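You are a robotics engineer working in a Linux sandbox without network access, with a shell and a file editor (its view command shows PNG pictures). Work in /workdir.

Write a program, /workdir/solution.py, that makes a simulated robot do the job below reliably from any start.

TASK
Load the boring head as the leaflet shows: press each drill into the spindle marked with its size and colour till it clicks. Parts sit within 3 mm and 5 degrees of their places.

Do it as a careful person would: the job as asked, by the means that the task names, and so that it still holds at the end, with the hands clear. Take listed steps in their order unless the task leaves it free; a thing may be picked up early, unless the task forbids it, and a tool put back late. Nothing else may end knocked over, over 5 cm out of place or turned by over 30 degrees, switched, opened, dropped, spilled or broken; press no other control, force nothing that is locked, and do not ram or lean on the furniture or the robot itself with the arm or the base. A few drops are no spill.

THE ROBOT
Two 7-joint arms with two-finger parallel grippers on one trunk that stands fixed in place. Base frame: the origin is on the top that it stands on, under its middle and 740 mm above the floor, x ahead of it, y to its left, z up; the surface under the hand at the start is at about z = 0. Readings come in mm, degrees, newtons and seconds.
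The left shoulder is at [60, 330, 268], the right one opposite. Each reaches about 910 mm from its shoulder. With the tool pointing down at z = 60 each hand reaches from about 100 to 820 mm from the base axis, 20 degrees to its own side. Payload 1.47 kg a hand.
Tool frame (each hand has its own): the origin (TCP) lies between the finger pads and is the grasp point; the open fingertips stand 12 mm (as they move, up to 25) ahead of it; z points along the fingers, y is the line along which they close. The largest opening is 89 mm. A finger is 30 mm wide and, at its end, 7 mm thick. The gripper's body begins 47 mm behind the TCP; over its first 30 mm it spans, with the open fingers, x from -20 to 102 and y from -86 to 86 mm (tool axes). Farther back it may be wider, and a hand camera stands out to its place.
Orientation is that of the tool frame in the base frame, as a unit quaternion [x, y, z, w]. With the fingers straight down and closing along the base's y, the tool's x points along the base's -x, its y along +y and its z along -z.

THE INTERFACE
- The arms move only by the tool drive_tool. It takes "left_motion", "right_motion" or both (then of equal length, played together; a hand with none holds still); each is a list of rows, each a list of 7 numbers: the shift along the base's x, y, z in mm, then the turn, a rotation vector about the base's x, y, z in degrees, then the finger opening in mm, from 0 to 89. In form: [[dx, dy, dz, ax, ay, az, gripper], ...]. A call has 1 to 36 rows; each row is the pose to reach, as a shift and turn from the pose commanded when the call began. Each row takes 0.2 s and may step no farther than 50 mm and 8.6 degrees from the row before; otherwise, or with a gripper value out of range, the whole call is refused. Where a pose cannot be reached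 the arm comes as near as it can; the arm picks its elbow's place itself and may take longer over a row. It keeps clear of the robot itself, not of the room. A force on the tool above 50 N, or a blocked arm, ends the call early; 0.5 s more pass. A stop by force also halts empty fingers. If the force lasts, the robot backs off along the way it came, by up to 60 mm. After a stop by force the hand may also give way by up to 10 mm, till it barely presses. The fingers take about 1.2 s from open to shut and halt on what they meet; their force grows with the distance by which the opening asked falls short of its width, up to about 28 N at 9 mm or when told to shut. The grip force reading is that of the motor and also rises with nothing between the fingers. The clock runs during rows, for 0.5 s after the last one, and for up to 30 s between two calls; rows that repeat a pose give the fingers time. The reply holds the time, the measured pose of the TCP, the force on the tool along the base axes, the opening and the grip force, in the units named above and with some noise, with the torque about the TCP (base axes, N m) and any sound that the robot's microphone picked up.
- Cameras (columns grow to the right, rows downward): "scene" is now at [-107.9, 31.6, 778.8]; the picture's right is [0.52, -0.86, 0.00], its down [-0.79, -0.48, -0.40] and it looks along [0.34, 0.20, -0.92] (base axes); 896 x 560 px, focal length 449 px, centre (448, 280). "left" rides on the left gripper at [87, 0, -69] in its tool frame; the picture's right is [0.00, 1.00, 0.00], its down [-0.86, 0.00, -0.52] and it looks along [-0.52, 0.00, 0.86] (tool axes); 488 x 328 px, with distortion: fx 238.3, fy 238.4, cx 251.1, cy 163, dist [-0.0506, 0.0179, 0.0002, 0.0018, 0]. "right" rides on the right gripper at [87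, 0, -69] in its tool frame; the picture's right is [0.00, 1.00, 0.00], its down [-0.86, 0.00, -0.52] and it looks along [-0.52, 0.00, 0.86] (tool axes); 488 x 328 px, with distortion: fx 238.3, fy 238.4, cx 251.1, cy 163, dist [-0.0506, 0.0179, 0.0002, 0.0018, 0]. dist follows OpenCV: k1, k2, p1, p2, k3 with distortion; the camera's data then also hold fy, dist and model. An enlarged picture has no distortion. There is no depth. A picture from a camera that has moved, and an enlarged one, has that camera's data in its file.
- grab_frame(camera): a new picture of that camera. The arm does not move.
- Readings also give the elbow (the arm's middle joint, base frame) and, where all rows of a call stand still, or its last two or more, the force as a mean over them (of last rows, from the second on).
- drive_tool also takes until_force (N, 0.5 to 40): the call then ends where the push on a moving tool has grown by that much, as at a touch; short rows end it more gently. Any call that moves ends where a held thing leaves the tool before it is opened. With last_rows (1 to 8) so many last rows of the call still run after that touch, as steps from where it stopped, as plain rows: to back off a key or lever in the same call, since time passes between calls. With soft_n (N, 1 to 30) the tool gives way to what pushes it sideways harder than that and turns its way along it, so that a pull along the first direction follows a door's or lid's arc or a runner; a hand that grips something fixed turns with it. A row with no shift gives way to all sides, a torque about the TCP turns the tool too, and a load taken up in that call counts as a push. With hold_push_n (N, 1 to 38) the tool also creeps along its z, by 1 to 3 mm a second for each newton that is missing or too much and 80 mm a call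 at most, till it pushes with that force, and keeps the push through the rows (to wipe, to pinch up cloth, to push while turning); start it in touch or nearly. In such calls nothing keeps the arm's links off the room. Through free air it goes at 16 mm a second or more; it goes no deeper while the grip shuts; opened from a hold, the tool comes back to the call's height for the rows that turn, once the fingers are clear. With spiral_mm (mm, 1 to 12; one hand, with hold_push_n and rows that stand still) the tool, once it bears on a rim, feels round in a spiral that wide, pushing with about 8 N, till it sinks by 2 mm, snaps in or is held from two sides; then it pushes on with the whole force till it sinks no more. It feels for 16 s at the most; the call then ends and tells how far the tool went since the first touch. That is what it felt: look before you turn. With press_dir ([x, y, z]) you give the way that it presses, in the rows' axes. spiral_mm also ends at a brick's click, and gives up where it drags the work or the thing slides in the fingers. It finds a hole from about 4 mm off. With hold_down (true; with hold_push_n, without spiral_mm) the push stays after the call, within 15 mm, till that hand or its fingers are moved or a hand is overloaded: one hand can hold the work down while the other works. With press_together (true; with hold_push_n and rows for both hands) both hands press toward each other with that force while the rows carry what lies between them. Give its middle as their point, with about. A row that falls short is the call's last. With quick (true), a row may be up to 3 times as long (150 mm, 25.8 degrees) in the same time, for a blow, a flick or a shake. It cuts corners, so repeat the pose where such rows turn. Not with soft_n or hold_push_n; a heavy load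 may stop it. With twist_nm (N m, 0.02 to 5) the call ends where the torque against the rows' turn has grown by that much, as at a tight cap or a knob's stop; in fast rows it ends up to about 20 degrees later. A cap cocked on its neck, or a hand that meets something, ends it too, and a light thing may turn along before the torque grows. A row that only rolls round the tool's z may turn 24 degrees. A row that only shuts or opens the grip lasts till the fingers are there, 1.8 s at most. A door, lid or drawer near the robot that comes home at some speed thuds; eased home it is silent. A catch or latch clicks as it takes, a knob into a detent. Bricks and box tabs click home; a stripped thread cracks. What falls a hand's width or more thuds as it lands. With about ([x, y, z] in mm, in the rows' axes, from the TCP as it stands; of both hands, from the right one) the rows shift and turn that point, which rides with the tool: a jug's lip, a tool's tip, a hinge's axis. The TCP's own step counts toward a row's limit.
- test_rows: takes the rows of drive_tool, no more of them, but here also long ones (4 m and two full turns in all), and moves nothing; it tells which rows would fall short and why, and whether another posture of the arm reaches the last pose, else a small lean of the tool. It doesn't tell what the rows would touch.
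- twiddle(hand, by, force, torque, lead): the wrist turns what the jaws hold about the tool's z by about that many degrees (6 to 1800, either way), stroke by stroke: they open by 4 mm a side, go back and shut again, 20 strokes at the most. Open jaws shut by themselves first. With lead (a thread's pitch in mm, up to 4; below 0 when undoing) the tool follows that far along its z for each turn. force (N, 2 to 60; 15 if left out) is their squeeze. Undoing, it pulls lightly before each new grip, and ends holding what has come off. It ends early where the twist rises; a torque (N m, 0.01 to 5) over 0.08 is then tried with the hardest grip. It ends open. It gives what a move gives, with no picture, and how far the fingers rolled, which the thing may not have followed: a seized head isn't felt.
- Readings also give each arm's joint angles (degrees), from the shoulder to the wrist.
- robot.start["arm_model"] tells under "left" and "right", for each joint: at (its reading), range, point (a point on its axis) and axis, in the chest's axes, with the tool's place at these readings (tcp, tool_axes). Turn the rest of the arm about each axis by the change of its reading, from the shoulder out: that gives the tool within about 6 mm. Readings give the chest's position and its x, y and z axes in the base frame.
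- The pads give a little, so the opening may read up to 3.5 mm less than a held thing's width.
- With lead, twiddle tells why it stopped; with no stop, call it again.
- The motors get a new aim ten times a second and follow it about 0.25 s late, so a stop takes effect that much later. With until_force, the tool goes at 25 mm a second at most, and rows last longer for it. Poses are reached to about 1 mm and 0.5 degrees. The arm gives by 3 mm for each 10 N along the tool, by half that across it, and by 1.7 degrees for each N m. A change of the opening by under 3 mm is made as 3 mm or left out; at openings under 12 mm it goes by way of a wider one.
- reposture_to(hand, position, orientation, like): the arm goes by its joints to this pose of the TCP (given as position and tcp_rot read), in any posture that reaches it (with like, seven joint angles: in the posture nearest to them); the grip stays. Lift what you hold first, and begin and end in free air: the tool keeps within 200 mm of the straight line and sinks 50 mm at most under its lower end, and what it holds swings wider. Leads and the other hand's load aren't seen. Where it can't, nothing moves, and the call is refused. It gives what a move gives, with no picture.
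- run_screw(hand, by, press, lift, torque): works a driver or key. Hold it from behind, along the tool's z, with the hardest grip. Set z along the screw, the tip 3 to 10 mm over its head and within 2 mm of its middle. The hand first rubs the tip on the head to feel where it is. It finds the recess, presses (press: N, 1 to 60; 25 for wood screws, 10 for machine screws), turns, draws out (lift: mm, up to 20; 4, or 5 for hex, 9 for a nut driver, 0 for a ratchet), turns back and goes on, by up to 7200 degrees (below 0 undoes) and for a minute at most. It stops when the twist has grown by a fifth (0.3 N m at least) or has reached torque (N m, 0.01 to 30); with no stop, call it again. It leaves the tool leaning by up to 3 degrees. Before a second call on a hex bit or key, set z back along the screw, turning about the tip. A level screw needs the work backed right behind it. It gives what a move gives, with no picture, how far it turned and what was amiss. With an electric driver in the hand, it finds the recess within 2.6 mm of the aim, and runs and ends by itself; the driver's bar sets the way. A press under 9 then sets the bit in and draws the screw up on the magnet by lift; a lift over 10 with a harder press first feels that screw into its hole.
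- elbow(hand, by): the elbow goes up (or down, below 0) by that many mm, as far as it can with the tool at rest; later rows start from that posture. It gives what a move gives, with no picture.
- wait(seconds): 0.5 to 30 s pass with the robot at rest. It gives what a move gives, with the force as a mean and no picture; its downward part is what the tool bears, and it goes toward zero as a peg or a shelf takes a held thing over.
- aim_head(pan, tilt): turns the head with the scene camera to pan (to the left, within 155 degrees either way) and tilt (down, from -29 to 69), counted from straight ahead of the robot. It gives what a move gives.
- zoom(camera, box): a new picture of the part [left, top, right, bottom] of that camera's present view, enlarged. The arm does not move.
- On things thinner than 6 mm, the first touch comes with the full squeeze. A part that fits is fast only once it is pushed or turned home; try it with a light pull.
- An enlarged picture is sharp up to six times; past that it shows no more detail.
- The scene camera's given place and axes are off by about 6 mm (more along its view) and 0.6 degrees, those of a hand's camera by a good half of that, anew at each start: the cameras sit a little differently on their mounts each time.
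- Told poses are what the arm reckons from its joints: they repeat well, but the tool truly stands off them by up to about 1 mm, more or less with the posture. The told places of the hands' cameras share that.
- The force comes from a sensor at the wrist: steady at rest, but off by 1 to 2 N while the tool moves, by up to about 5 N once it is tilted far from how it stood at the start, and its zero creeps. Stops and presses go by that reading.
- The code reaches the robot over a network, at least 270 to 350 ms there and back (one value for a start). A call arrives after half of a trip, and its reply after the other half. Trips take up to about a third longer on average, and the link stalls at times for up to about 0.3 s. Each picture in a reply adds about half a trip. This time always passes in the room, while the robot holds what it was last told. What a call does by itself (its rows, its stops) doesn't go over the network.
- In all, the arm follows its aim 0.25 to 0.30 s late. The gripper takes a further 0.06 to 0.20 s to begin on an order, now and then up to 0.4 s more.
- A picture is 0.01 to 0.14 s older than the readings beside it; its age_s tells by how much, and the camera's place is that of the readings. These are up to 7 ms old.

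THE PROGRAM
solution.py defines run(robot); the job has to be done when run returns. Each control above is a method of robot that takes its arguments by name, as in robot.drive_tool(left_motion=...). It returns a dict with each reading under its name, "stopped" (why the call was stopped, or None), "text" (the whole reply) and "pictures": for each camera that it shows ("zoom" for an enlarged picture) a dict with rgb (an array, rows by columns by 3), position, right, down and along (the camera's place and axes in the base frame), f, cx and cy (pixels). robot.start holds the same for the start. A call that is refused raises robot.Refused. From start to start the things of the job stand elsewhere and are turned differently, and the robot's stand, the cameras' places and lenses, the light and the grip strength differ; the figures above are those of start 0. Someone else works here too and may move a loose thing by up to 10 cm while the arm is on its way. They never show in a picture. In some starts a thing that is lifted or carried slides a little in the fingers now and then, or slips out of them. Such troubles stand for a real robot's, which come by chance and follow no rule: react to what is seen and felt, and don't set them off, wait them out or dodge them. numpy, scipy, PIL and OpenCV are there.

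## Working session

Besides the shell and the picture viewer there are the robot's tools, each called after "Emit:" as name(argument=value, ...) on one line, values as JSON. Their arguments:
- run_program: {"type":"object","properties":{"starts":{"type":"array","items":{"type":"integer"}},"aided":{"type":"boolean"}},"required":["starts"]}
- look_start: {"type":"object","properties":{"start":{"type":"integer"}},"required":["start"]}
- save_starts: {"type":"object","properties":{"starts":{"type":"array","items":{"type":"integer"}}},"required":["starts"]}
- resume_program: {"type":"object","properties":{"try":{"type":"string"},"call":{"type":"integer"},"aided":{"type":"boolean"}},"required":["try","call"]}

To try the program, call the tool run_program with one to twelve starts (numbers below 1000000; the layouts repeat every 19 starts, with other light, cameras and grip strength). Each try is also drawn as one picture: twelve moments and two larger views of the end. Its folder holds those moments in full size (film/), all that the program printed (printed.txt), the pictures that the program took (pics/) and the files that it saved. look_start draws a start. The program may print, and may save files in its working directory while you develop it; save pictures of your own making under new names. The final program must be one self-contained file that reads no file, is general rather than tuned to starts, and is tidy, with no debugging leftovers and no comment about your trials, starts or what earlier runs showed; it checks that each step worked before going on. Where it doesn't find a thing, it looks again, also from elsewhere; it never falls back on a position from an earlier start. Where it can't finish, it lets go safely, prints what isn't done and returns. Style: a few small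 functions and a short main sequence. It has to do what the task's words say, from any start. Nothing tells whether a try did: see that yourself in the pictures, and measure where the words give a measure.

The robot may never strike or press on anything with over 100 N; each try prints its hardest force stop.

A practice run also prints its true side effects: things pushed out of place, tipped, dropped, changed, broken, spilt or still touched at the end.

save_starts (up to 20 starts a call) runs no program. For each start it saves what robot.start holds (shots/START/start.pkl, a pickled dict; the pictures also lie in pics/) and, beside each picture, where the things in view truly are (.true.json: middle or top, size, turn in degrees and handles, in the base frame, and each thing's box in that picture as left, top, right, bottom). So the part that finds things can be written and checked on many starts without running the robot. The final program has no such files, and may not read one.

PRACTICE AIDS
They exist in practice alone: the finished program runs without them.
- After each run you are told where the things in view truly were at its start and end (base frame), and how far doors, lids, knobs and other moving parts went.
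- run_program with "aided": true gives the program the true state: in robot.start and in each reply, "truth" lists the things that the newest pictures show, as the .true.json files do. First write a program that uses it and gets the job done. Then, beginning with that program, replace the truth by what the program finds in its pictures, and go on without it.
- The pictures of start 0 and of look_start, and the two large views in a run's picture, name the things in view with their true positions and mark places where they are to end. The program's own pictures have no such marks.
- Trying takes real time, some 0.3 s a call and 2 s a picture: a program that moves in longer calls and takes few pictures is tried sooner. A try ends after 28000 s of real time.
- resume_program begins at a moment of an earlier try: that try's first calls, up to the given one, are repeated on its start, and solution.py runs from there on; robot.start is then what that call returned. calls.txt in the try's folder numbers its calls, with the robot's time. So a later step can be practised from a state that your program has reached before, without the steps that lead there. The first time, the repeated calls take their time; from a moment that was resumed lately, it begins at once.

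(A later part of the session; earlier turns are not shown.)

```bash
cd /workdir && sed -n 1,420p solution.py
```

```text
"""Load the boring head: press each drill into its spindle, in the leaflet's order.

Things are found by fitting their outlines to the edges in pictures. A lying drill is
lifted by its shank with the right hand and handed to the left one, which takes it from
the tip's side and presses it home. Units are mm, degrees and newtons; a pose is a 4 x 4
matrix in the base frame.
"""
import re
from collections import Counter, namedtuple
from dataclasses import dataclass
from functools import lru_cache
from itertools import chain, product

import cv2
import numpy as np
from numpy.linalg import inv, norm
from scipy.ndimage import map_coordinates
from scipy.optimize import least_squares
from scipy.spatial import cKDTree
from scipy.spatial.transform import Rotation

X, Y, Z = np.eye(3)
BASE = np.eye(4)


class Setback(Exception):
    """A step did not work; it may work after a new look."""


# ---------------------------------------------------------------- poses and solids

Solid = namedtuple("Solid", "pose half is_round")


def unit(vectors):
    return vectors / (norm(vectors, axis=-1, keepdims=True) + 1e-12)


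def shift(x=0.0, y=0.0, z=0.0):
    pose = np.eye(4)
    pose[:3, 3] = x, y, z
    return pose


def turn(axis, degrees=1.0):
    pose = np.eye(4)
    pose[:3, :3] = cv2.Rodrigues(np.radians(degrees) * np.asarray(axis, float))[0]
    return pose


def frame(origin, z, x):
    """The pose at origin with that z axis, and its x axis as near to x as can be."""
    z = unit(np.asarray(z, float))
    y = unit(np.cross(z, x))
    pose = shift(*origin)
    pose[:3, :3] = np.column_stack([np.cross(y, z), y, z])
    return pose


def heading(degrees):
    return turn(Z, degrees)[:3, 0]


def place(pose):
    return pose[:3, 3]


def axis(pose):
    return pose[:3, 2]


def apply(pose, points):
    return np.asarray(points, float) @ pose[:3, :3].T + place(pose)


def step_between(start, goal):
    """The shift and the rotation vector, in base axes, that lead from start to goal."""
    rotation = Rotation.from_matrix(goal[:3, :3] @ start[:3, :3].T)
    return np.r_[place(goal) - place(start), rotation.as_rotvec(degrees=True)]


def apart(a, b):
    return norm(place(a) - place(b))


def angle(a, b):
    return np.degrees(np.arccos(np.clip(unit(a) @ unit(b), -1, 1)))


def box(pose, xs, ys, zs, is_round=False):
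    spans = np.array([xs, ys, zs], float)
    return Solid(pose @ shift(*spans.mean(1)), np.ptp(spans, axis=1) / 2, is_round)


def rod(pose, radius, low, high):
    return box(pose, (-radius, radius), (-radius, radius), (low, high), True)


def distances(points, solids):
    """How far each point is from the nearest solid; below zero inside one."""
    nearest = np.full(len(points), 1000.0)
    for solid in solids:
        local = (points - place(solid.pose)) @ solid.pose[:3, :3]
        beyond = np.abs(local) - solid.half
        if solid.is_round:
            beyond = np.c_[np.hypot(local[:, 0], local[:, 1]) - solid.half[0], beyond[:, 2]]
        gap = norm(np.maximum(beyond, 0), axis=1) + np.minimum(beyond.max(1), 0)
        nearest = np.minimum(nearest, gap)
    return nearest


def hidden(eye, points, solids):
    """Which points have a solid between them and the eye."""
    covered = np.zeros(len(points), bool)
    for solid in solids:
        origin = apply(inv(solid.pose), eye)
        rays = (points - eye) @ solid.pose[:3, :3] + 1e-9
        walls = np.stack([(side * solid.half - origin) / rays for side in (-1, 1)])
        enter, leave = walls.min(0).max(1), walls.max(0).min(1)
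        covered |= (enter < leave) & (enter > 0) & (enter < 1)
    return covered


def skin(solids, spacing):
    """Points all over the faces of the solids' boxes."""
    points = []
    for solid in solids:
        ticks = [np.linspace(-1, 1, int(np.ceil(2 * half / spacing)) + 1) for half in solid.half]
        grid = np.array(list(product(*ticks)))
        points.append(apply(solid.pose, grid[np.abs(grid).max(1) == 1] * solid.half))
    return np.vstack(points)


# ---------------------------------------------------------------- the shapes of things

RED, BLACK, WOOD, WHITE = range(4)  # what lies on the inner side of an edge

# A drill's frame has its origin in the middle of the collar and z toward the tip.
SHANK_END, COLLAR, SHANK_RADIUS, COLLAR_RADIUS = -28.0, 10.0, 5.0, 10.0
BAND = (-5.0, 4.0)
Kind = namedtuple("Kind", "name colour stem stem_end cutter paint_end tip resting_pitch")
THICK = Kind("black 8 mm drill", BLACK, 3.5, 50.0, 4.0, 52.5, 57.0, 0)
THIN_RED = Kind("red 5 mm drill", RED, 2.15, 36.0, 2.5, 37.0, 41.0, 0)
THIN_BLACK = Kind("black 5 mm drill", BLACK, 2.15, 36.0, 2.5, 37.0, 41.0, 0)
CAM = Kind("red 15 mm borer", RED, 5.0, 36.0, 7.5, 46.0, 47.0, -4)
HINGE = Kind("black 35 mm borer", BLACK, 4.7, 40.0, 17.5, 50.0, 51.0, 8)

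# The leaflet's steps: a spindle, counted from the left, and the drill that its mark asks for.
LEAFLET = ((0, THICK), (4, THICK), (1, THIN_RED), (3, THIN_RED), (2, THIN_BLACK), (5, CAM),
           (6, HINGE))
SPINDLES = np.array([[0, 96 - 32 * number, 90] for number in range(7)], float)
CATCH = 5.5  # how far above its seat a drill rests till it is pressed home
BLOCK_HOLES = np.array([[27.5 if n % 2 else -27.5, 75 - 25 * n, 30] for n in range(7)])
LEAFLET_LEAN = 27
WORK_AREA = ((-80, 620), (-620, 620))

TABLE = box(BASE, (-2000, 2000), (-2000, 2000), (-200, 0))
TRUNK = [rod(BASE, 48, 0, 85), box(BASE, (-110, 74), (-29, 29), (80, 106)),
         box(shift(z=95) @ turn(Y, -11), (-20, 20), (-20, 20), (0, 600)),
         rod(shift(60, 330), 64, 0, 130), rod(shift(60, -330), 64, 0, 130),
         rod(shift(60, 330), 67, 130, 335), rod(shift(60, -330), 67, 130, 335)]


def head_solids(pose):
    bolts = [rod(pose @ shift(x, y), 5.5, 8, 12) for x in (-38, 38) for y in (-138, 138)]
    return bolts + [box(pose, (-50, 50), (-150, 150), (0, 8)),
                    box(pose, (-28, 28), (-120, 120), (0, 68)),
                    box(pose, (28, 54), (-16, 16), (0, 55)),
                    box(pose, (-12, 12), (-108, 108), (0, 90))]


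def block_solids(pose):
    return [box(pose, (-52, 52), (-100, 100), (0, 30))]


def leaflet_solids(pose):
    return [box(pose @ turn(Y, LEAFLET_LEAN), (-7, 175), (-220, 220), (0, 320))]


def drill_solids(kind, pose):
    return [rod(pose, SHANK_RADIUS, SHANK_END, 0), rod(pose, COLLAR_RADIUS, -COLLAR, COLLAR),
            rod(pose, kind.stem, 0, kind.stem_end), rod(pose, kind.cutter, kind.stem_end, kind.tip)]


def fingertips(opening):
    """How far the fingertips stand ahead of the TCP; they swing on 55 mm links."""
    return np.sqrt(55 ** 2 - (opening / 2 - 9) ** 2) - 29.9


def finger_solids(pose, opening):
    tip, face = fingertips(opening), opening / 2
    parts = ((15.5, 0, 7, tip - 40, tip), (10, 7, 14.3, tip - 40, tip - 7),
             (15, 3, 30, tip - 53, tip - 37), (15, 3, 47, tip - 75, tip - 52))
    return [box(pose, (-width, width), (side * (face + inner), side * (face + outer)), zs)
            for side in (-1, 1) for width, inner, outer, *zs in parts]


def palm_solids(pose):
    """The gripper's body, its plug and its camera."""
    return [box(pose, (-24, 32), (-53, 53), (-80, -47)), box(pose, (-38, 38), (-55, 55), (-200, -80)),
            box(pose, (-56, -38), (-20, 20), (-122, -78)), box(pose, (38, 110), (-16, 16), (-125, -62))]


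@lru_cache(None)
def hand_points(opening, spacing):
    """Points all over the hand, in the tool's frame; spacing holds for the fingers' ends."""
    parts = finger_solids(BASE, opening) + palm_solids(BASE)
    return np.vstack([skin([part], spacing if place(part.pose)[2] > -13 else 16) for part in parts])


# An outline has one row for each point of an edge: its place, the edge's direction, the
# direction out of the face that it bounds, and that face's colour.

def straight(start, end, outward, colour, count):
    start, end = np.array(start, float), np.array(end, float)
    return np.array([[*point, *unit(end - start), *outward, colour]
                     for point in np.linspace(start, end, count)])


def arc(centre, radius, angles, colour, outward=None):
    rays = np.c_[np.cos(angles), np.sin(angles), 0 * angles]
    return np.c_[centre + radius * rays, np.cross(Z, rays),
                 rays if outward is None else 0 * rays + outward, np.full(len(rays), colour)]


def circle(centre, radius, colour, count):
    return arc(centre, radius, np.linspace(0, 2 * np.pi, count, endpoint=False), colour)


def moved(pose, outline):
    rotation = pose[:3, :3].T
    return np.c_[apply(pose, outline[:, :3]), outline[:, 3:6] @ rotation,
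                 outline[:, 6:9] @ rotation, outline[:, 9]]


def head_outline(eye):
    """The base plate, and each spindle's ring and mark in the colour of its drill."""
    parts = [straight([-46, 150 * side, 8], [46, 150 * side, 8], side * Y, BLACK, 10) for side in (-1, 1)]
    side = np.sign(eye[0])
    parts.append(straight([50 * side, -145, 2], [50 * side, 145, 2], side * X, BLACK, 16))
    for number, kind in LEAFLET:
        y = SPINDLES[number, 1]
        near = np.arctan2(eye[1] - y, eye[0]) + np.linspace(-1.3, 1.3, 5)
        parts.append(arc([0, y, 69], 13, near, kind.colour))
        if eye[0] < -0.3 * eye[2]:
            parts.append(moved(frame([-28.5, y, 48], -X, Z), circle(0, 11, kind.colour, 4)))
    return np.vstack(parts)


def bore_outline(eye):
    return np.vstack([circle(top - 2.5 * Z, 5.2, BLACK, 20) for top in SPINDLES])


def block_outline(eye):
    sides = []
    for outward, depth, width in ((X, 52, 95), (-X, 52, 95), (Y, 100, 47), (-Y, 100, 47)):
        middle = outward * depth + Z * (0 if eye @ outward > depth else 30)
        across = np.cross(Z, outward) * width
        sides.append(straight(middle - across, middle + across, outward, WOOD, width // 4))
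    return np.vstack(sides + [circle(hole, 5.5, BLACK, 8) for hole in BLOCK_HOLES])


def leaflet_outline(eye):
    sides = [straight([0, 210 * side, 8], [0, 210 * side, 290], side * Y, WHITE, 12) for side in (-1, 1)]
    ends = [straight([0, -200, z], [0, 200, z], way * Z, WHITE, 16) for z, way in ((0, -1), (297, 1))]
    return moved(turn(Y, LEAFLET_LEAN), np.vstack(sides + ends))


def flanks(eye, radius, low, high, colour, count):
    """The two lines that bound a cylinder round the z axis, as seen from the eye."""
    facing = np.degrees(np.arctan2(eye[1], eye[0]))
    spread = np.degrees(np.arccos(min(1, radius / norm(eye[:2]))))
    return np.vstack([straight(out * radius + low * Z, out * radius + high * Z, out, colour, count)
                      for out in (heading(facing - spread), heading(facing + spread))])


def drill_outline(kind, eye):
    """The edges of the painted parts that the drill's own wider parts leave in view."""
    front = np.arctan2(eye[1], eye[0]) + np.linspace(-1.1, 1.1, 11)
    slant = eye[2] / (norm(eye[:2]) + 1)
    low = COLLAR + 2 + max(0, -slant) * np.sqrt(COLLAR_RADIUS ** 2 - kind.stem ** 2)
    high = kind.stem_end - 1.5 - max(0, slant) * np.sqrt(kind.cutter ** 2 - kind.stem ** 2)
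    parts = [arc(BAND[0] * Z, COLLAR_RADIUS, front, kind.colour, -Z),
             arc(BAND[1] * Z, COLLAR_RADIUS, front, kind.colour, Z),
             flanks(eye, COLLAR_RADIUS, BAND[0] + 1.5, BAND[1] - 1.5, kind.colour, 5),
             flanks(eye, kind.stem, min(low, high), high, kind.colour, 11)]
    if kind is not HINGE:
        return np.vstack(parts + [arc(kind.paint_end * Z, 0.85 * kind.stem, front, kind.colour, Z)])
    if eye[2] - kind.tip > 0.5 * norm(eye[:2]):
        return np.vstack(parts + [circle(49.5 * Z, 9.5, kind.colour, 19)])
    for z, way, angles in ((kind.stem_end + 1, -1, np.delete(front, [4, 5, 6])), (kind.paint_end, 1, front)):
        face_shows = way * eye[2] > way * z
        parts.append(arc(z * Z, 0.83 * kind.cutter, angles + np.pi * face_shows, kind.colour, way * Z))
    return np.vstack(parts)


def finger_outline(eye):
    """The wide open fingers, in the tool's frame, as the hand's own camera sees them."""
    edges = [straight([-15.05, 44.55, -20], [-15.05, 44.55, 6], -X, BLACK, 16),
             straight([-11, 44.55, 10.2], [11, 44.55, 10.2], Z, BLACK, 16),
             straight([15.6, 47.5, 9], [15.6, 50.5, 9], Z, BLACK, 8),
             straight([15.6, 51.45, -4], [15.6, 51.45, 7], Y, BLACK, 8),
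             straight([7.7, 58.25, -22], [7.7, 58.25, -1], Y, BLACK, 16)]
    return np.vstack([moved(np.diag([1, side, 1, 1]), np.vstack(edges)) for side in (-1, 1)])


# ---------------------------------------------------------------- seeing

def camera_pose(picture):
    return frame(picture["position"], picture["along"], picture["right"])


class View:
    """An enlarged picture, its camera's corrected pose and the robot's parts that are in the way."""

    def __init__(self, picture, correction, blockers):
        self.pose = camera_pose(picture) @ correction
        self.focal = picture["f"]
        self.centre = np.array([picture["cx"], picture["cy"]]) - 0.5
        self.blockers = blockers
        smooth = cv2.GaussianBlur(picture["rgb"].astype(np.float32), (0, 0), 0.7)
        (red, green, blue), light = np.moveaxis(smooth, 2, 0), smooth.max(2)
        self.layers = np.stack([red - 2 * green + blue, -light, 2 * (green - blue), light])
        self.size = np.array(light.shape[::-1])

    def project(self, points):
        local = (points - place(self.pose)) @ self.pose[:3, :3]
        return self.centre + self.focal * local[..., :2] / np.maximum(local[..., 2:], 1)

    def frames(self, points):
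        pixels = self.project(points)
        return np.all((pixels > 3) & (pixels < self.size - 4), axis=1)

    def shows(self, points, solids=()):
        return self.frames(points) & ~hidden(place(self.pose), points, [*self.blockers, *solids])

    def read(self, colours, points):
        pixels = np.clip(np.rint(self.project(points)), 0, self.size - 1).astype(int)
        return self.layers[colours, pixels[..., 1], pixels[..., 0]]

    def contrast(self, outline, origins, gap):
        """How well the outline, set at each of the origins, parts its colours from the rest."""
        points, out = origins[:, None] + outline[:, :3], outline[:, 6:9] * gap
        colours = outline[:, 9].astype(int)
        drop = self.read(colours, points - out) - self.read(colours, points + out)
        return np.tanh(drop / (0.25 * self.layers[WHITE, ::8, ::8].mean())).mean(1)

    def edges(self, outline, reach):
        """For each outline point: the nearest strong edge's pixel, its normal (mm a pixel), its strength."""
        points, colours = outline[:, :3], outline[:, 9:]
        pixels = self.project(points)
        normals = unit(self.project(points + outline[:, 3:6]) - pixels)[:, ::-1] * [1, -1]
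        outward = self.project(points + outline[:, 6:9]) - pixels
        normals *= np.where(np.sum(normals * outward, 1, keepdims=True) < 0, -1, 1)
        scale = self.focal / max(20, np.mean((points - place(self.pose)) @ axis(self.pose)))
        span = max(reach * scale, 1.5)
        offsets = np.arange(-int(4 * span) - 6, int(4 * span) + 7) / 4
        columns, rows = np.moveaxis(pixels[:, None] + normals[:, None] * offsets[:, None], 2, 0)
        profile = map_coordinates(self.layers, [colours + 0 * rows, rows, columns], order=1, mode="nearest")
        light = map_coordinates(self.layers[WHITE], [rows, columns], order=1, mode="nearest")
        drop = profile[:, :-12] - profile[:, 12:] + profile[:, 4:-8] - profile[:, 8:-4]
        drop /= light.mean(1, keepdims=True) + 15
        best = np.argmax(drop * (1 - 0.5 * (offsets[6:-6] / span) ** 2), axis=1)
        strength = np.clip((drop[np.arange(len(best)), best] - 0.08) / 0.2, 0, 1)
        return pixels + normals * offsets[6 + best, None], normals / scale, strength


def match(shape, pose, view, solids, reach):
    """The shape's points that the view shows (in its own frame) with their edges, and their share."""
    outline = shape(apply(inv(pose), place(view.pose)))
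    shown = view.shows(apply(pose, outline[:, :3]), solids)
    pixels, normals, strength = view.edges(moved(pose, outline), reach)
    return outline[shown, :3], pixels[shown], normals[shown], strength[shown], shown.mean()


def fit(shape, guess, views, spread, reaches, solids=()):
    """The pose near the guess at which the shape's outline lies best on the pictures' edges.

    spread tells how far the guess may be off along and about each of its own axes.
    """
    def posed(change):
        change = change * spread
        return guess @ shift(*change[:3]) @ turn(change[3:])

    def misfit(change, matches, slack):
        pose, errors = posed(change), [change * min(1, 0.6 / slack)]
        for view, (points, pixels, normals, strength, _) in zip(views, matches):
            off = np.sum((view.project(apply(pose, points)) - pixels) * normals, 1) / slack
            errors.append(strength * np.sign(off) * np.sqrt(np.log1p(off ** 2)))
        return np.concatenate(errors)

    change = np.zeros(6)
    for reach in reaches:
        matches = [match(shape, posed(change), view, solids, reach) for view in views]
        change = least_squares(misfit, change, args=(matches, reach / 3), method="lm", ftol=1e-3).x
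    return posed(change)


def support(shape, pose, view, solids, slack):
    """The share of the outline in view that lies on an edge, and the share that is in view."""
    points, pixels, normals, strength, share = match(shape, pose, view, solids, 1.5 * slack)
    off = np.sum((view.project(apply(pose, points)) - pixels) * normals, 1)
    return np.sum(strength * (np.abs(off) < slack)) / max(1, len(off)), share


def search(shape, view, origins, turns, gap, count=1):
    """The few best poses, well apart, of all that the origins and the turns make up."""
    if len(origins) == 0:
        return []
    toward_eye = place(view.pose) - origins.mean(0)
    scores = np.array([view.contrast(moved(turned, shape(toward_eye @ turned[:3, :3])), origins, gap)
                       for turned in turns])
    found = []
    for _ in range(count):
        way, spot = np.unravel_index(np.argmax(scores), scores.shape)
        if scores[way, spot] < 0.25:
            break
        found.append(shift(*origins[spot]) @ turns[way])
        scores[:, norm(origins - origins[spot], axis=1) < 8 * gap] = 0
    return found
```

```bash
cd /workdir && sed -n 420,860p solution.py
```

```text
    return found


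def grid(xs, ys, spacing):
    return np.array(list(product(np.arange(*xs, spacing), np.arange(*ys, spacing), [0.0])))


def find_standing(shape, view, yaws, spacing, gap):
    """The pose of a large thing that stands on the table, or None."""
    origins = grid((50, 700), (-450, 550), spacing)
    origins = origins[view.frames(origins)]
    for guess in search(shape, view, origins, [turn(Z, yaw) for yaw in yaws], gap):
        pose = fit(shape, guess, [view], [10, 10, 5, 0, 0, 5], (2 * gap, gap, 4, 3))
        if support(shape, pose, view, [], 3)[0] > 0.5:
            return pose
    return None


@dataclass(eq=False)
class Drill:
    kind: Kind
    pose: np.ndarray
    score: float = 0.0

    @property
    def stance(self):
        """1 if it stands tip up, -1 if it stands on its head, 0 if it lies."""
        return int(axis(self.pose)[2] / 0.9)

    def solids(self):
        return drill_solids(self.kind, self.pose)

    def outline(self, eye):
        return drill_outline(self.kind, eye)

    def spine(self):
        return apply(self.pose, np.outer(np.linspace(SHANK_END, self.kind.tip, 12), Z))

    def matches(self, other):
        return self.kind is other.kind and norm(self.spine() - other.spine(), axis=1).max() < 8

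    def clashes(self, other):
        return apart(self.pose, other.pose) < 17 or distances(self.spine()[1:-1], other.solids()).min() < 0

    def likeness(self, views, solids, slack):
        """From 0 to about 1: how well the views bear out that the drill is there."""
        found, shown = np.array([support(self.outline, self.pose, view, solids, slack) for view in views]).T
        best = 0.88 if self.kind is HINGE else 1  # its head is not quite round
        return found @ shown / max(shown.sum(), 0.6 * len(views)) / best


def lying(pitch, step):
    """The turns of a drill that lies at that pitch, pointing all round in such steps."""
    return [frame([0, 0, 0], heading(yaw), Z) @ turn(Y, pitch) for yaw in range(0, 360, step)]


def drill_guesses(kinds, view, spots, holes, solids):
    """Rough places of drills that rest at some of the spots or stand in the holes."""
    spots = np.vstack([spots + (level + 10.5) * Z for level in (0, 8, 30, 68, 90)])
    spots = spots[np.abs(distances(spots, [TABLE, *solids]) - 9) < 5]
    spots = spots[view.shows(spots + COLLAR_RADIUS * Z, solids)]
    bands = {colour: spots[view.contrast(circle(9 * Z, 4.5, colour, 8), spots, 3) > 0.25]
             for colour in (RED, BLACK)}
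    bores = (holes[:, None] + grid((-4.5, 5), (-4.5, 5), 1.5) + COLLAR * Z).reshape(-1, 3)
    for kind in kinds:
        ways = [(bands[kind.colour], lying(kind.resting_pitch, 8)), (bores[view.shows(bores)], [BASE])]
        if kind is HINGE:
            ways.append((spots + kind.stem_end * Z, [turn(X, 180)]))
        for origins, turns in ways:
            for pose in search(Drill(kind, BASE).outline, view, origins, turns, 2, count=6):
                yield Drill(kind, pose)


def find_drills(favour, views, spots, holes, solids, slack):
    """The drills that the views agree on, the surest first.

    favour tells the kinds to look for and the lead that each gets; slack, how far edges may be off.
    """
    rated, drills = [], []
    for view in views:
        for drill in drill_guesses(favour, view, spots, holes, solids):
            spread = [3, 3, 0.3, 0.2, 0.2, 0] if drill.stance else [2, 3, 3, 5, 2, 0]
            drill.pose = fit(drill.outline, drill.pose, [view], spread, (3, 2), solids)
            if drill.likeness([view], solids, 1.5) > 0.55:
                drill.pose = fit(drill.outline, drill.pose, views, spread, (4, 2, 1.2 * slack), solids)
                drill.score = drill.likeness(views, solids, slack)
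                rated.append(drill)
    for drill in sorted(rated, key=lambda drill: -drill.score - favour[drill.kind]):
        sunk = distances(place(drill.pose)[None], [TABLE, *solids]) < 0.7 * COLLAR_RADIUS
        if drill.score > 0.55 and not sunk and not any(map(drill.clashes, drills)):
            drills.append(drill)
    return drills


# ---------------------------------------------------------------- moving

class Chain:
    """The kinematics of one arm."""

    def __init__(self, start, side):
        model, chest = start["arm_model"][side], np.array(start["chest position"])
        self.rest, self.limits = np.array(model["at"]), np.array(model["range"])
        self.limits += np.outer([5, 25, 5, 5, 8, 6, 12], [1, -1])
        self.points, self.axes = np.array(model["point"]) + chest, unit(np.array(model["axis"]))
        self.tool = frame(chest + model["tcp"], model["tool_axes"][2], model["tool_axes"][0])

    def forward(self, joints):
        """The tool's pose, and a point on each joint's axis with its direction."""
        pose, points, axes = BASE, [], []
        for point, direction, change in zip(self.points, self.axes, joints - self.rest):
            points.append(apply(pose, point))
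            axes.append(pose[:3, :3] @ direction)
            swing = turn(direction, change)
            swing[:3, 3] = point - swing[:3, :3] @ point
            pose = pose @ swing
        return pose @ self.tool, np.array(points), np.array(axes)

    def solve(self, goal, seed):
        """Joint angles near the seed that reach the goal, or None.

        The elbow keeps its swing, unless the wrist is turned over: then the forearm keeps its roll.
        """
        joints = np.array(seed, float)
        for _ in range(25):
            pose, points, axes = self.forward(joints)
            error = step_between(pose, goal) / np.repeat([5.0, 1.0], 3)
            if np.abs(error).max() < 0.1:
                joints[6] = (joints[6] + 180) % 360 - 180
                return joints if abs(joints[6]) < self.limits[6, 1] else None
            rates = np.vstack([np.radians(np.cross(axes, place(pose) - points)).T / 5, axes.T])
            rates[:, 4 if turned_over(seed) else 2] = 0
            change = rates.T @ np.linalg.solve(rates @ rates.T + 1e-3 * np.eye(6), error)
            joints += change * min(1, 40 / np.abs(change[:6]).max())
            joints[:6] = np.clip(joints[:6], *self.limits[:6].T)
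        return None

    def postures(self, goal, turn_over):
        """Postures with the elbow up that reach the goal; near the shoulder the wrist has to turn over."""
        wrist = place(goal) - 240 * axis(goal) - self.points[0]
        facing = np.degrees(np.arctan2(wrist[1], wrist[0])) * self.axes[0, 2]
        usual = [(-20, swing, 130, 0, 70) for swing in (0, -25, 25)]
        turned = [(-30, -30, 135, 160, -60), (-30, -40, 135, 152, -60), (25, 40, 90, 160, -70)]
        for angles in turned if turn_over else usual:
            seed = np.array([facing - angles[1], *angles, 0])
            pose, _, axes = self.forward(seed)
            seed[6] = step_between(pose, goal)[3:] @ axes[6]
            joints = self.solve(goal, seed)
            if joints is not None and turned_over(joints) == turn_over and abs(joints[2]) < 110:
                yield joints

    def links(self, joints):
        """Points along the middle of the arm, from below the elbow to the gripper's body."""
        pose, points, _ = self.forward(joints)
        return np.vstack([0.2 * points[1] + 0.8 * points[3], np.linspace(points[3], points[5], 7),
                          apply(pose, np.outer([-235, -170], Z))])


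def clearance(pose, opening, solids, spacing=20):
    """How far the hand at that pose keeps from the solids."""
    return distances(apply(pose, hand_points(opening, spacing)), solids).min()


def turned_over(joints):
    return abs(joints[4]) > 130


def folded(joints):
    """The posture, facing the same way, with the hand drawn in high above the table."""
    wrist = [160 * np.sign(joints[4]), -85] if turned_over(joints) else [0, 97]
    return np.array([joints[0] + 0.7 * joints[2], -48, 0, 131, *wrist, joints[6]])


def straightened(joints):
    """The folded posture with a straight wrist, in which the wrist can turn over."""
    return folded(joints) * [1, 1, 1, 1, 1, 0, 1]


def effort(start, end):
    """About how far the arm has to swing between two postures."""
    return np.abs((end - start) * [3, 3, 2, 2, 1.5, 1.5, 0.7]).max()


class Arm:
    """One arm with its gripper and its camera."""

    LINK_RADIUS = 60
    PARKED = np.array([12.0, -71, -24, 149, -23, 80, 0])

    def __init__(self, robot, side):
        self.robot, self.side, self.reply = robot, side, robot.start
        self.chain = Chain(robot.start, side)
        self.mount = inv(self.pose) @ camera_pose(robot.start["pictures"][side])
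        self.correction = BASE
        self.opening = 89.0
        self.load = None  # the drill in the hand, with its pose in the tool's frame
        self.load_width = 0
        self.aim = self.pose  # the pose that rows count from
        self.trail = []  # the postures that it came by
        self.heard_click = False
        self.other = None

    @property
    def pose(self):
        rotation = Rotation.from_quat(self.reply[self.side + "_tcp_rot"]).as_rotvec(degrees=True)
        return shift(*self.reply[self.side + "_position"]) @ turn(rotation)

    @property
    def joints(self):
        return np.array(self.reply[self.side + "_joint angles"])

    @property
    def width(self):
        return self.reply[self.side + "_grip_width"]

    @property
    def force(self):
        return np.array(self.reply[self.side + "_ft_force"])

    def solids(self):
        reach = (-0.8 * self.LINK_RADIUS, 0.8 * self.LINK_RADIUS)
        links = [box(shift(*point), reach, reach, reach) for point in self.chain.links(self.joints)]
        return finger_solids(self.pose, self.width) + palm_solids(self.pose) + links

    def rows(self, goal, stride=15, rest=1):
        step = step_between(self.aim, goal)
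        count = int(np.clip(np.ceil(max(norm(step[:3]) / stride, norm(step[3:]) / 7)), 1, 36 - rest))
        rows = [[*(step * min(1, row / count)).tolist(), float(self.opening)]
                for row in range(1, count + rest + 1)]
        return {self.side + "_motion": rows}

    def arrive(self, goal):
        """Keep track of the pose that the arm is told to hold; True if that is the goal."""
        there = self.reply["stopped"] is None and "out of reach" not in self.reply["text"]
        self.aim = goal if there else self.pose
        if self.load and "left the tool" in self.reply["text"]:
            raise Setback(f"the {self.load.kind.name} slipped out of the {self.side} hand")
        return there

    def line(self, goal, stride=15, rest=1, **options):
        """Go straight toward the goal; True if nothing stopped the hand."""
        self.reply = self.robot.drive_tool(**self.rows(goal, stride, rest), **options)
        self.heard_click |= bool(re.search(r"heard:.*(snap|click)", self.reply["text"]))
        return self.arrive(self.pose if "hold_push_n" in options else goal)

    def move(self, goal, force=12):
        """Go slowly and straight to the goal; nothing may be in the way."""
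        if not self.line(goal, 5, until_force=force) or apart(self.pose, goal) > 3:
            raise Setback(f"the {self.side} hand was stopped on its way")

    def grip(self, opening):
        if opening != self.opening:
            self.opening = min(89, opening)
            self.line(self.aim, rest=0)

    def held(self):
        """The drill in the hand, with its pose in the base frame."""
        if abs(self.width - self.load_width) > 2:
            raise Setback(f"the {self.load.kind.name} slipped in the {self.side} hand")
        return Drill(self.load.kind, self.pose @ self.load.pose)

    def note(self, drill):
        """Remember how the drill sits in the hand."""
        self.load, self.load_width = Drill(drill.kind, inv(self.pose) @ drill.pose), self.width

    def release(self):
        self.load = None
        self.grip(self.width + 12)

    def turn_to(self, goal):
        return norm(step_between(self.pose, goal)[3:])

    def room(self, joints, solids):
        """The least distance of the hand, its load and the forearm from the solids."""
        points = hand_points(10 * int(np.ceil(self.width / 10)), 20)
        if self.load:
            points = np.vstack([points, skin(self.load.solids(), 20)])
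        hand = distances(apply(self.chain.forward(joints)[0], points), solids).min()
        return min(hand, distances(self.chain.links(joints), solids).min() - self.LINK_RADIUS)

    def way_is_clear(self, start, end, solids):
        """Whether the even swing of all joints keeps off the solids and near the straight line."""
        path = np.linspace(start, end, 3 + int(effort(start, end) / 7))
        places = np.array([place(self.chain.forward(joints)[0]) for joints in path])
        chord = np.linspace(places[0], places[-1], 30)
        stray = norm(places[:, None] - chord, axis=2).min(1).max()
        if stray > 150 or places[:, 2].min() < chord[:, 2].min() - 35:
            return False
        margin = min(25, self.room(start, solids) - 3, self.room(end, solids) - 3)
        return all(self.room(joints, solids) > margin for joints in path[1:-1])

    def route(self, end, solids):
        """Postures that lead clear of the solids to the end posture, or None."""
        def lifted(joints):
            return self.chain.solve(shift(z=110) @ self.chain.forward(joints)[0], joints)

        start = self.joints
        via = folded if turned_over(start) == turned_over(end) else straightened
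        stops = [lifted(start), folded(start), *np.linspace(via(start), via(end), 4), folded(end), lifted(end), end]
        stops, route = [stop for stop in stops if stop is not None], [start]
        while stops:
            ahead = next((n for n in reversed(range(len(stops)))
                          if self.way_is_clear(route[-1], stops[n], solids)), None)
            if ahead is None:
                return None
            route.append(stops[ahead])
            stops = stops[ahead + 1:]
        return route[1:]

    def swing_to(self, end, solids):
        """Go round the solids and the robot to the posture; False if there is no way."""
        route = self.route(end, [TABLE, *TRUNK, *solids, *self.other.solids()])
        there = bool(route) and all(map(self.take_posture, route))
        return there

    def ends(self, goal, solids, then=None, turn_over=False, margin=15):
        """Postures at the goal that keep off the solids and leave `then` in reach, the nearest first."""
        ends = [end for end in self.chain.postures(goal, turn_over)
                if self.room(end, [TABLE, *TRUNK, *solids]) > margin
                and (then is None or self.chain.solve(then, end) is not None)]
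        return sorted(ends, key=lambda end: effort(self.joints, end) + abs(end[4]) / 2)

    def travel(self, goal, solids, **wishes):
        """Go to the goal in one of those postures; False if there is no way."""
        ends = self.ends(goal, solids + self.other.solids(), **wishes)
        return any(self.swing_to(end, solids) for end in ends)

    def come_over(self, goal, solids, turn_over, heights=(150, 110, 80)):
        """Go to a place from which the goal lies straight ahead and in reach; False if there is none."""
        if not any(self.travel(goal @ shift(z=-height), solids, then=goal, turn_over=turn_over, margin=8)
                   for height in heights):
            return False
        verdict = self.robot.test_rows(**self.rows(goal))["text"]
        return "every row is in reach" in verdict

    def take_posture(self, joints):
        """Swing to the posture, in shorter swings if a long one is refused; True once it is there."""
        goal, start = self.chain.forward(joints)[0], self.joints
        try:
            self.reply = self.robot.reposture_to(
                hand=self.side, position=place(goal).tolist(), like=joints.tolist(),
                orientation=Rotation.from_matrix(goal[:3, :3]).as_quat().tolist())
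        except self.robot.Refused:
            return (effort(start, joints) > 70 and self.take_posture((start + joints) / 2)
                    and effort(self.joints, joints) < 0.8 * effort(start, joints) and self.take_posture(joints))
        self.trail.append(start)
        return self.arrive(goal)

    def park(self, solids):
        """Go to the arm's own side; where no way leads there, first go back the way it came."""
        way_back = self.trail[-12:]
        while effort(self.joints, self.PARKED) > 25 and not self.swing_to(self.PARKED, solids):
            if not (way_back and self.take_posture(way_back.pop())):
                raise Setback(f"the {self.side} arm found no way to the side")

    def calibrate(self):
        """Find how the camera truly sits, from where it sees the open fingers."""
        self.grip(89)
        for _ in range(4):
            views = [self.photo(apply(self.pose, [0, 48 * side, -5]), 30, blockers=[]) for side in (-1, 1)]
            seen = fit(finger_outline, self.pose, views, [4, 4, 4, 0.4, 0.4, 0.4], (9, 5, 3, 1.5, 0.8, 0.4))
            if min(support(finger_outline, seen, view, [], 0.15)[0] for view in views) > 0.7:
                self.correction = inv(views[0].pose) @ self.pose @ inv(seen) @ views[0].pose
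                return
            self.line(shift(15, 0, 10) @ self.pose @ turn(Y, -10), rest=2)

    def viewpoints(self, target, slanted):
        """Poses from which the hand's camera looks down at the target, the handiest first."""
        for distance, lean in product((230, 300), (-5, 10) if slanted else (20, 0, 45)):
            hands = [frame([0, 0, 0], -Z, heading(yaw)) @ turn(Y, lean) for yaw in range(0, 360, 30)]
            for hand in sorted(hands, key=self.turn_to):
                yield shift(*(target - apply(hand @ self.mount, distance * Z))) @ hand

    def look(self, points, radius, solids, screens, slanted):
        """Two views of the points, past the screens, from places side by side; none if there is no way."""
        self.grip(89)
        target = points.mean(0)
        for turn_over, pose in product((False, True), self.viewpoints(target, slanted)):
            first, second = pose @ shift(y=-45), pose @ shift(y=45)
            if any(hidden(place(hand @ self.mount), points, TRUNK + screens).mean() > 0.3
                   or clearance(hand, 90, solids) < 15 or clearance(hand, 90, TRUNK + self.other.solids()) < 30
                   for hand in (first, pose, second)):
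                continue
            if self.travel(first, solids, then=second, turn_over=turn_over):
                view = self.photo(target, radius)
                self.line(second, until_force=12)
                if apart(self.pose, first) > 45:
                    return [view, self.photo(target, radius)]
        return []

    def photo(self, target, radius, blockers=None):
        """An enlarged view of what lies within the radius of the target."""
        picture = enlarge(self.robot, self.side, self.pose @ self.mount @ self.correction, target, radius)
        if blockers is None:
            blockers = [*TRUNK, *finger_solids(self.pose, self.width), *self.other.solids()]
        return View(picture, self.correction, blockers)


def enlarge(robot, camera, pose, target, radius):
    lens = robot.start["pictures"][camera]
    size = np.array(lens["rgb"].shape[1::-1])
    *across, depth = apply(inv(pose), target)
    scale = lens["f"] / max(depth, 20)
    half = size * min(0.5, radius * scale / size[1])
    middle = np.clip(np.array(across) * scale + [lens["cx"], lens["cy"]], half, size - half)
    corners = [int(round(value)) for value in (*(middle - half), *(middle + half))]
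    return robot.zoom(camera=camera, box=corners)["pictures"]["zoom"]


# ---------------------------------------------------------------- knowing where things are

OVERLOOKS = ((200, -330), (380, -80), (130, -30), (380, 250), (170, 470), (100, 170), (30, -170), (60, -500),
             (420, -420))


class Bench:
    """The two arms, and what they have found on the table."""

    def __init__(self, robot):
        self.robot = robot
        self.left, self.right = Arm(robot, "left"), Arm(robot, "right")
        self.left.other, self.right.other = self.right, self.left
        self.head = self.block = self.leaflet = None
        self.loose = []  # drills on the table or in the block
        self.inserted = {}  # drills in the head, by spindle
        self.marks = None  # where the table is not bare
        self.tried = []  # the poses of earlier grips
        self.correction = BASE  # of the scene camera's given pose

    def supports(self):
        things = ((head_solids, self.head), (block_solids, self.block))
        return [solid for shape, pose in things if pose is not None for solid in shape(pose)]

    def screen(self):
        return [] if self.leaflet is None else leaflet_solids(self.leaflet)

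    def walls(self):
        """The edges of the bench that the head is bolted to; till it is found, the arms keep close."""
        far, left = (570, 670) if self.head is None else place(self.head)[:2] + [400, 530]
        whole = (-2000, 2000)
        return [box(BASE, (far, 2000), whole, whole), box(BASE, whole, (left, 2000), whole)]
```

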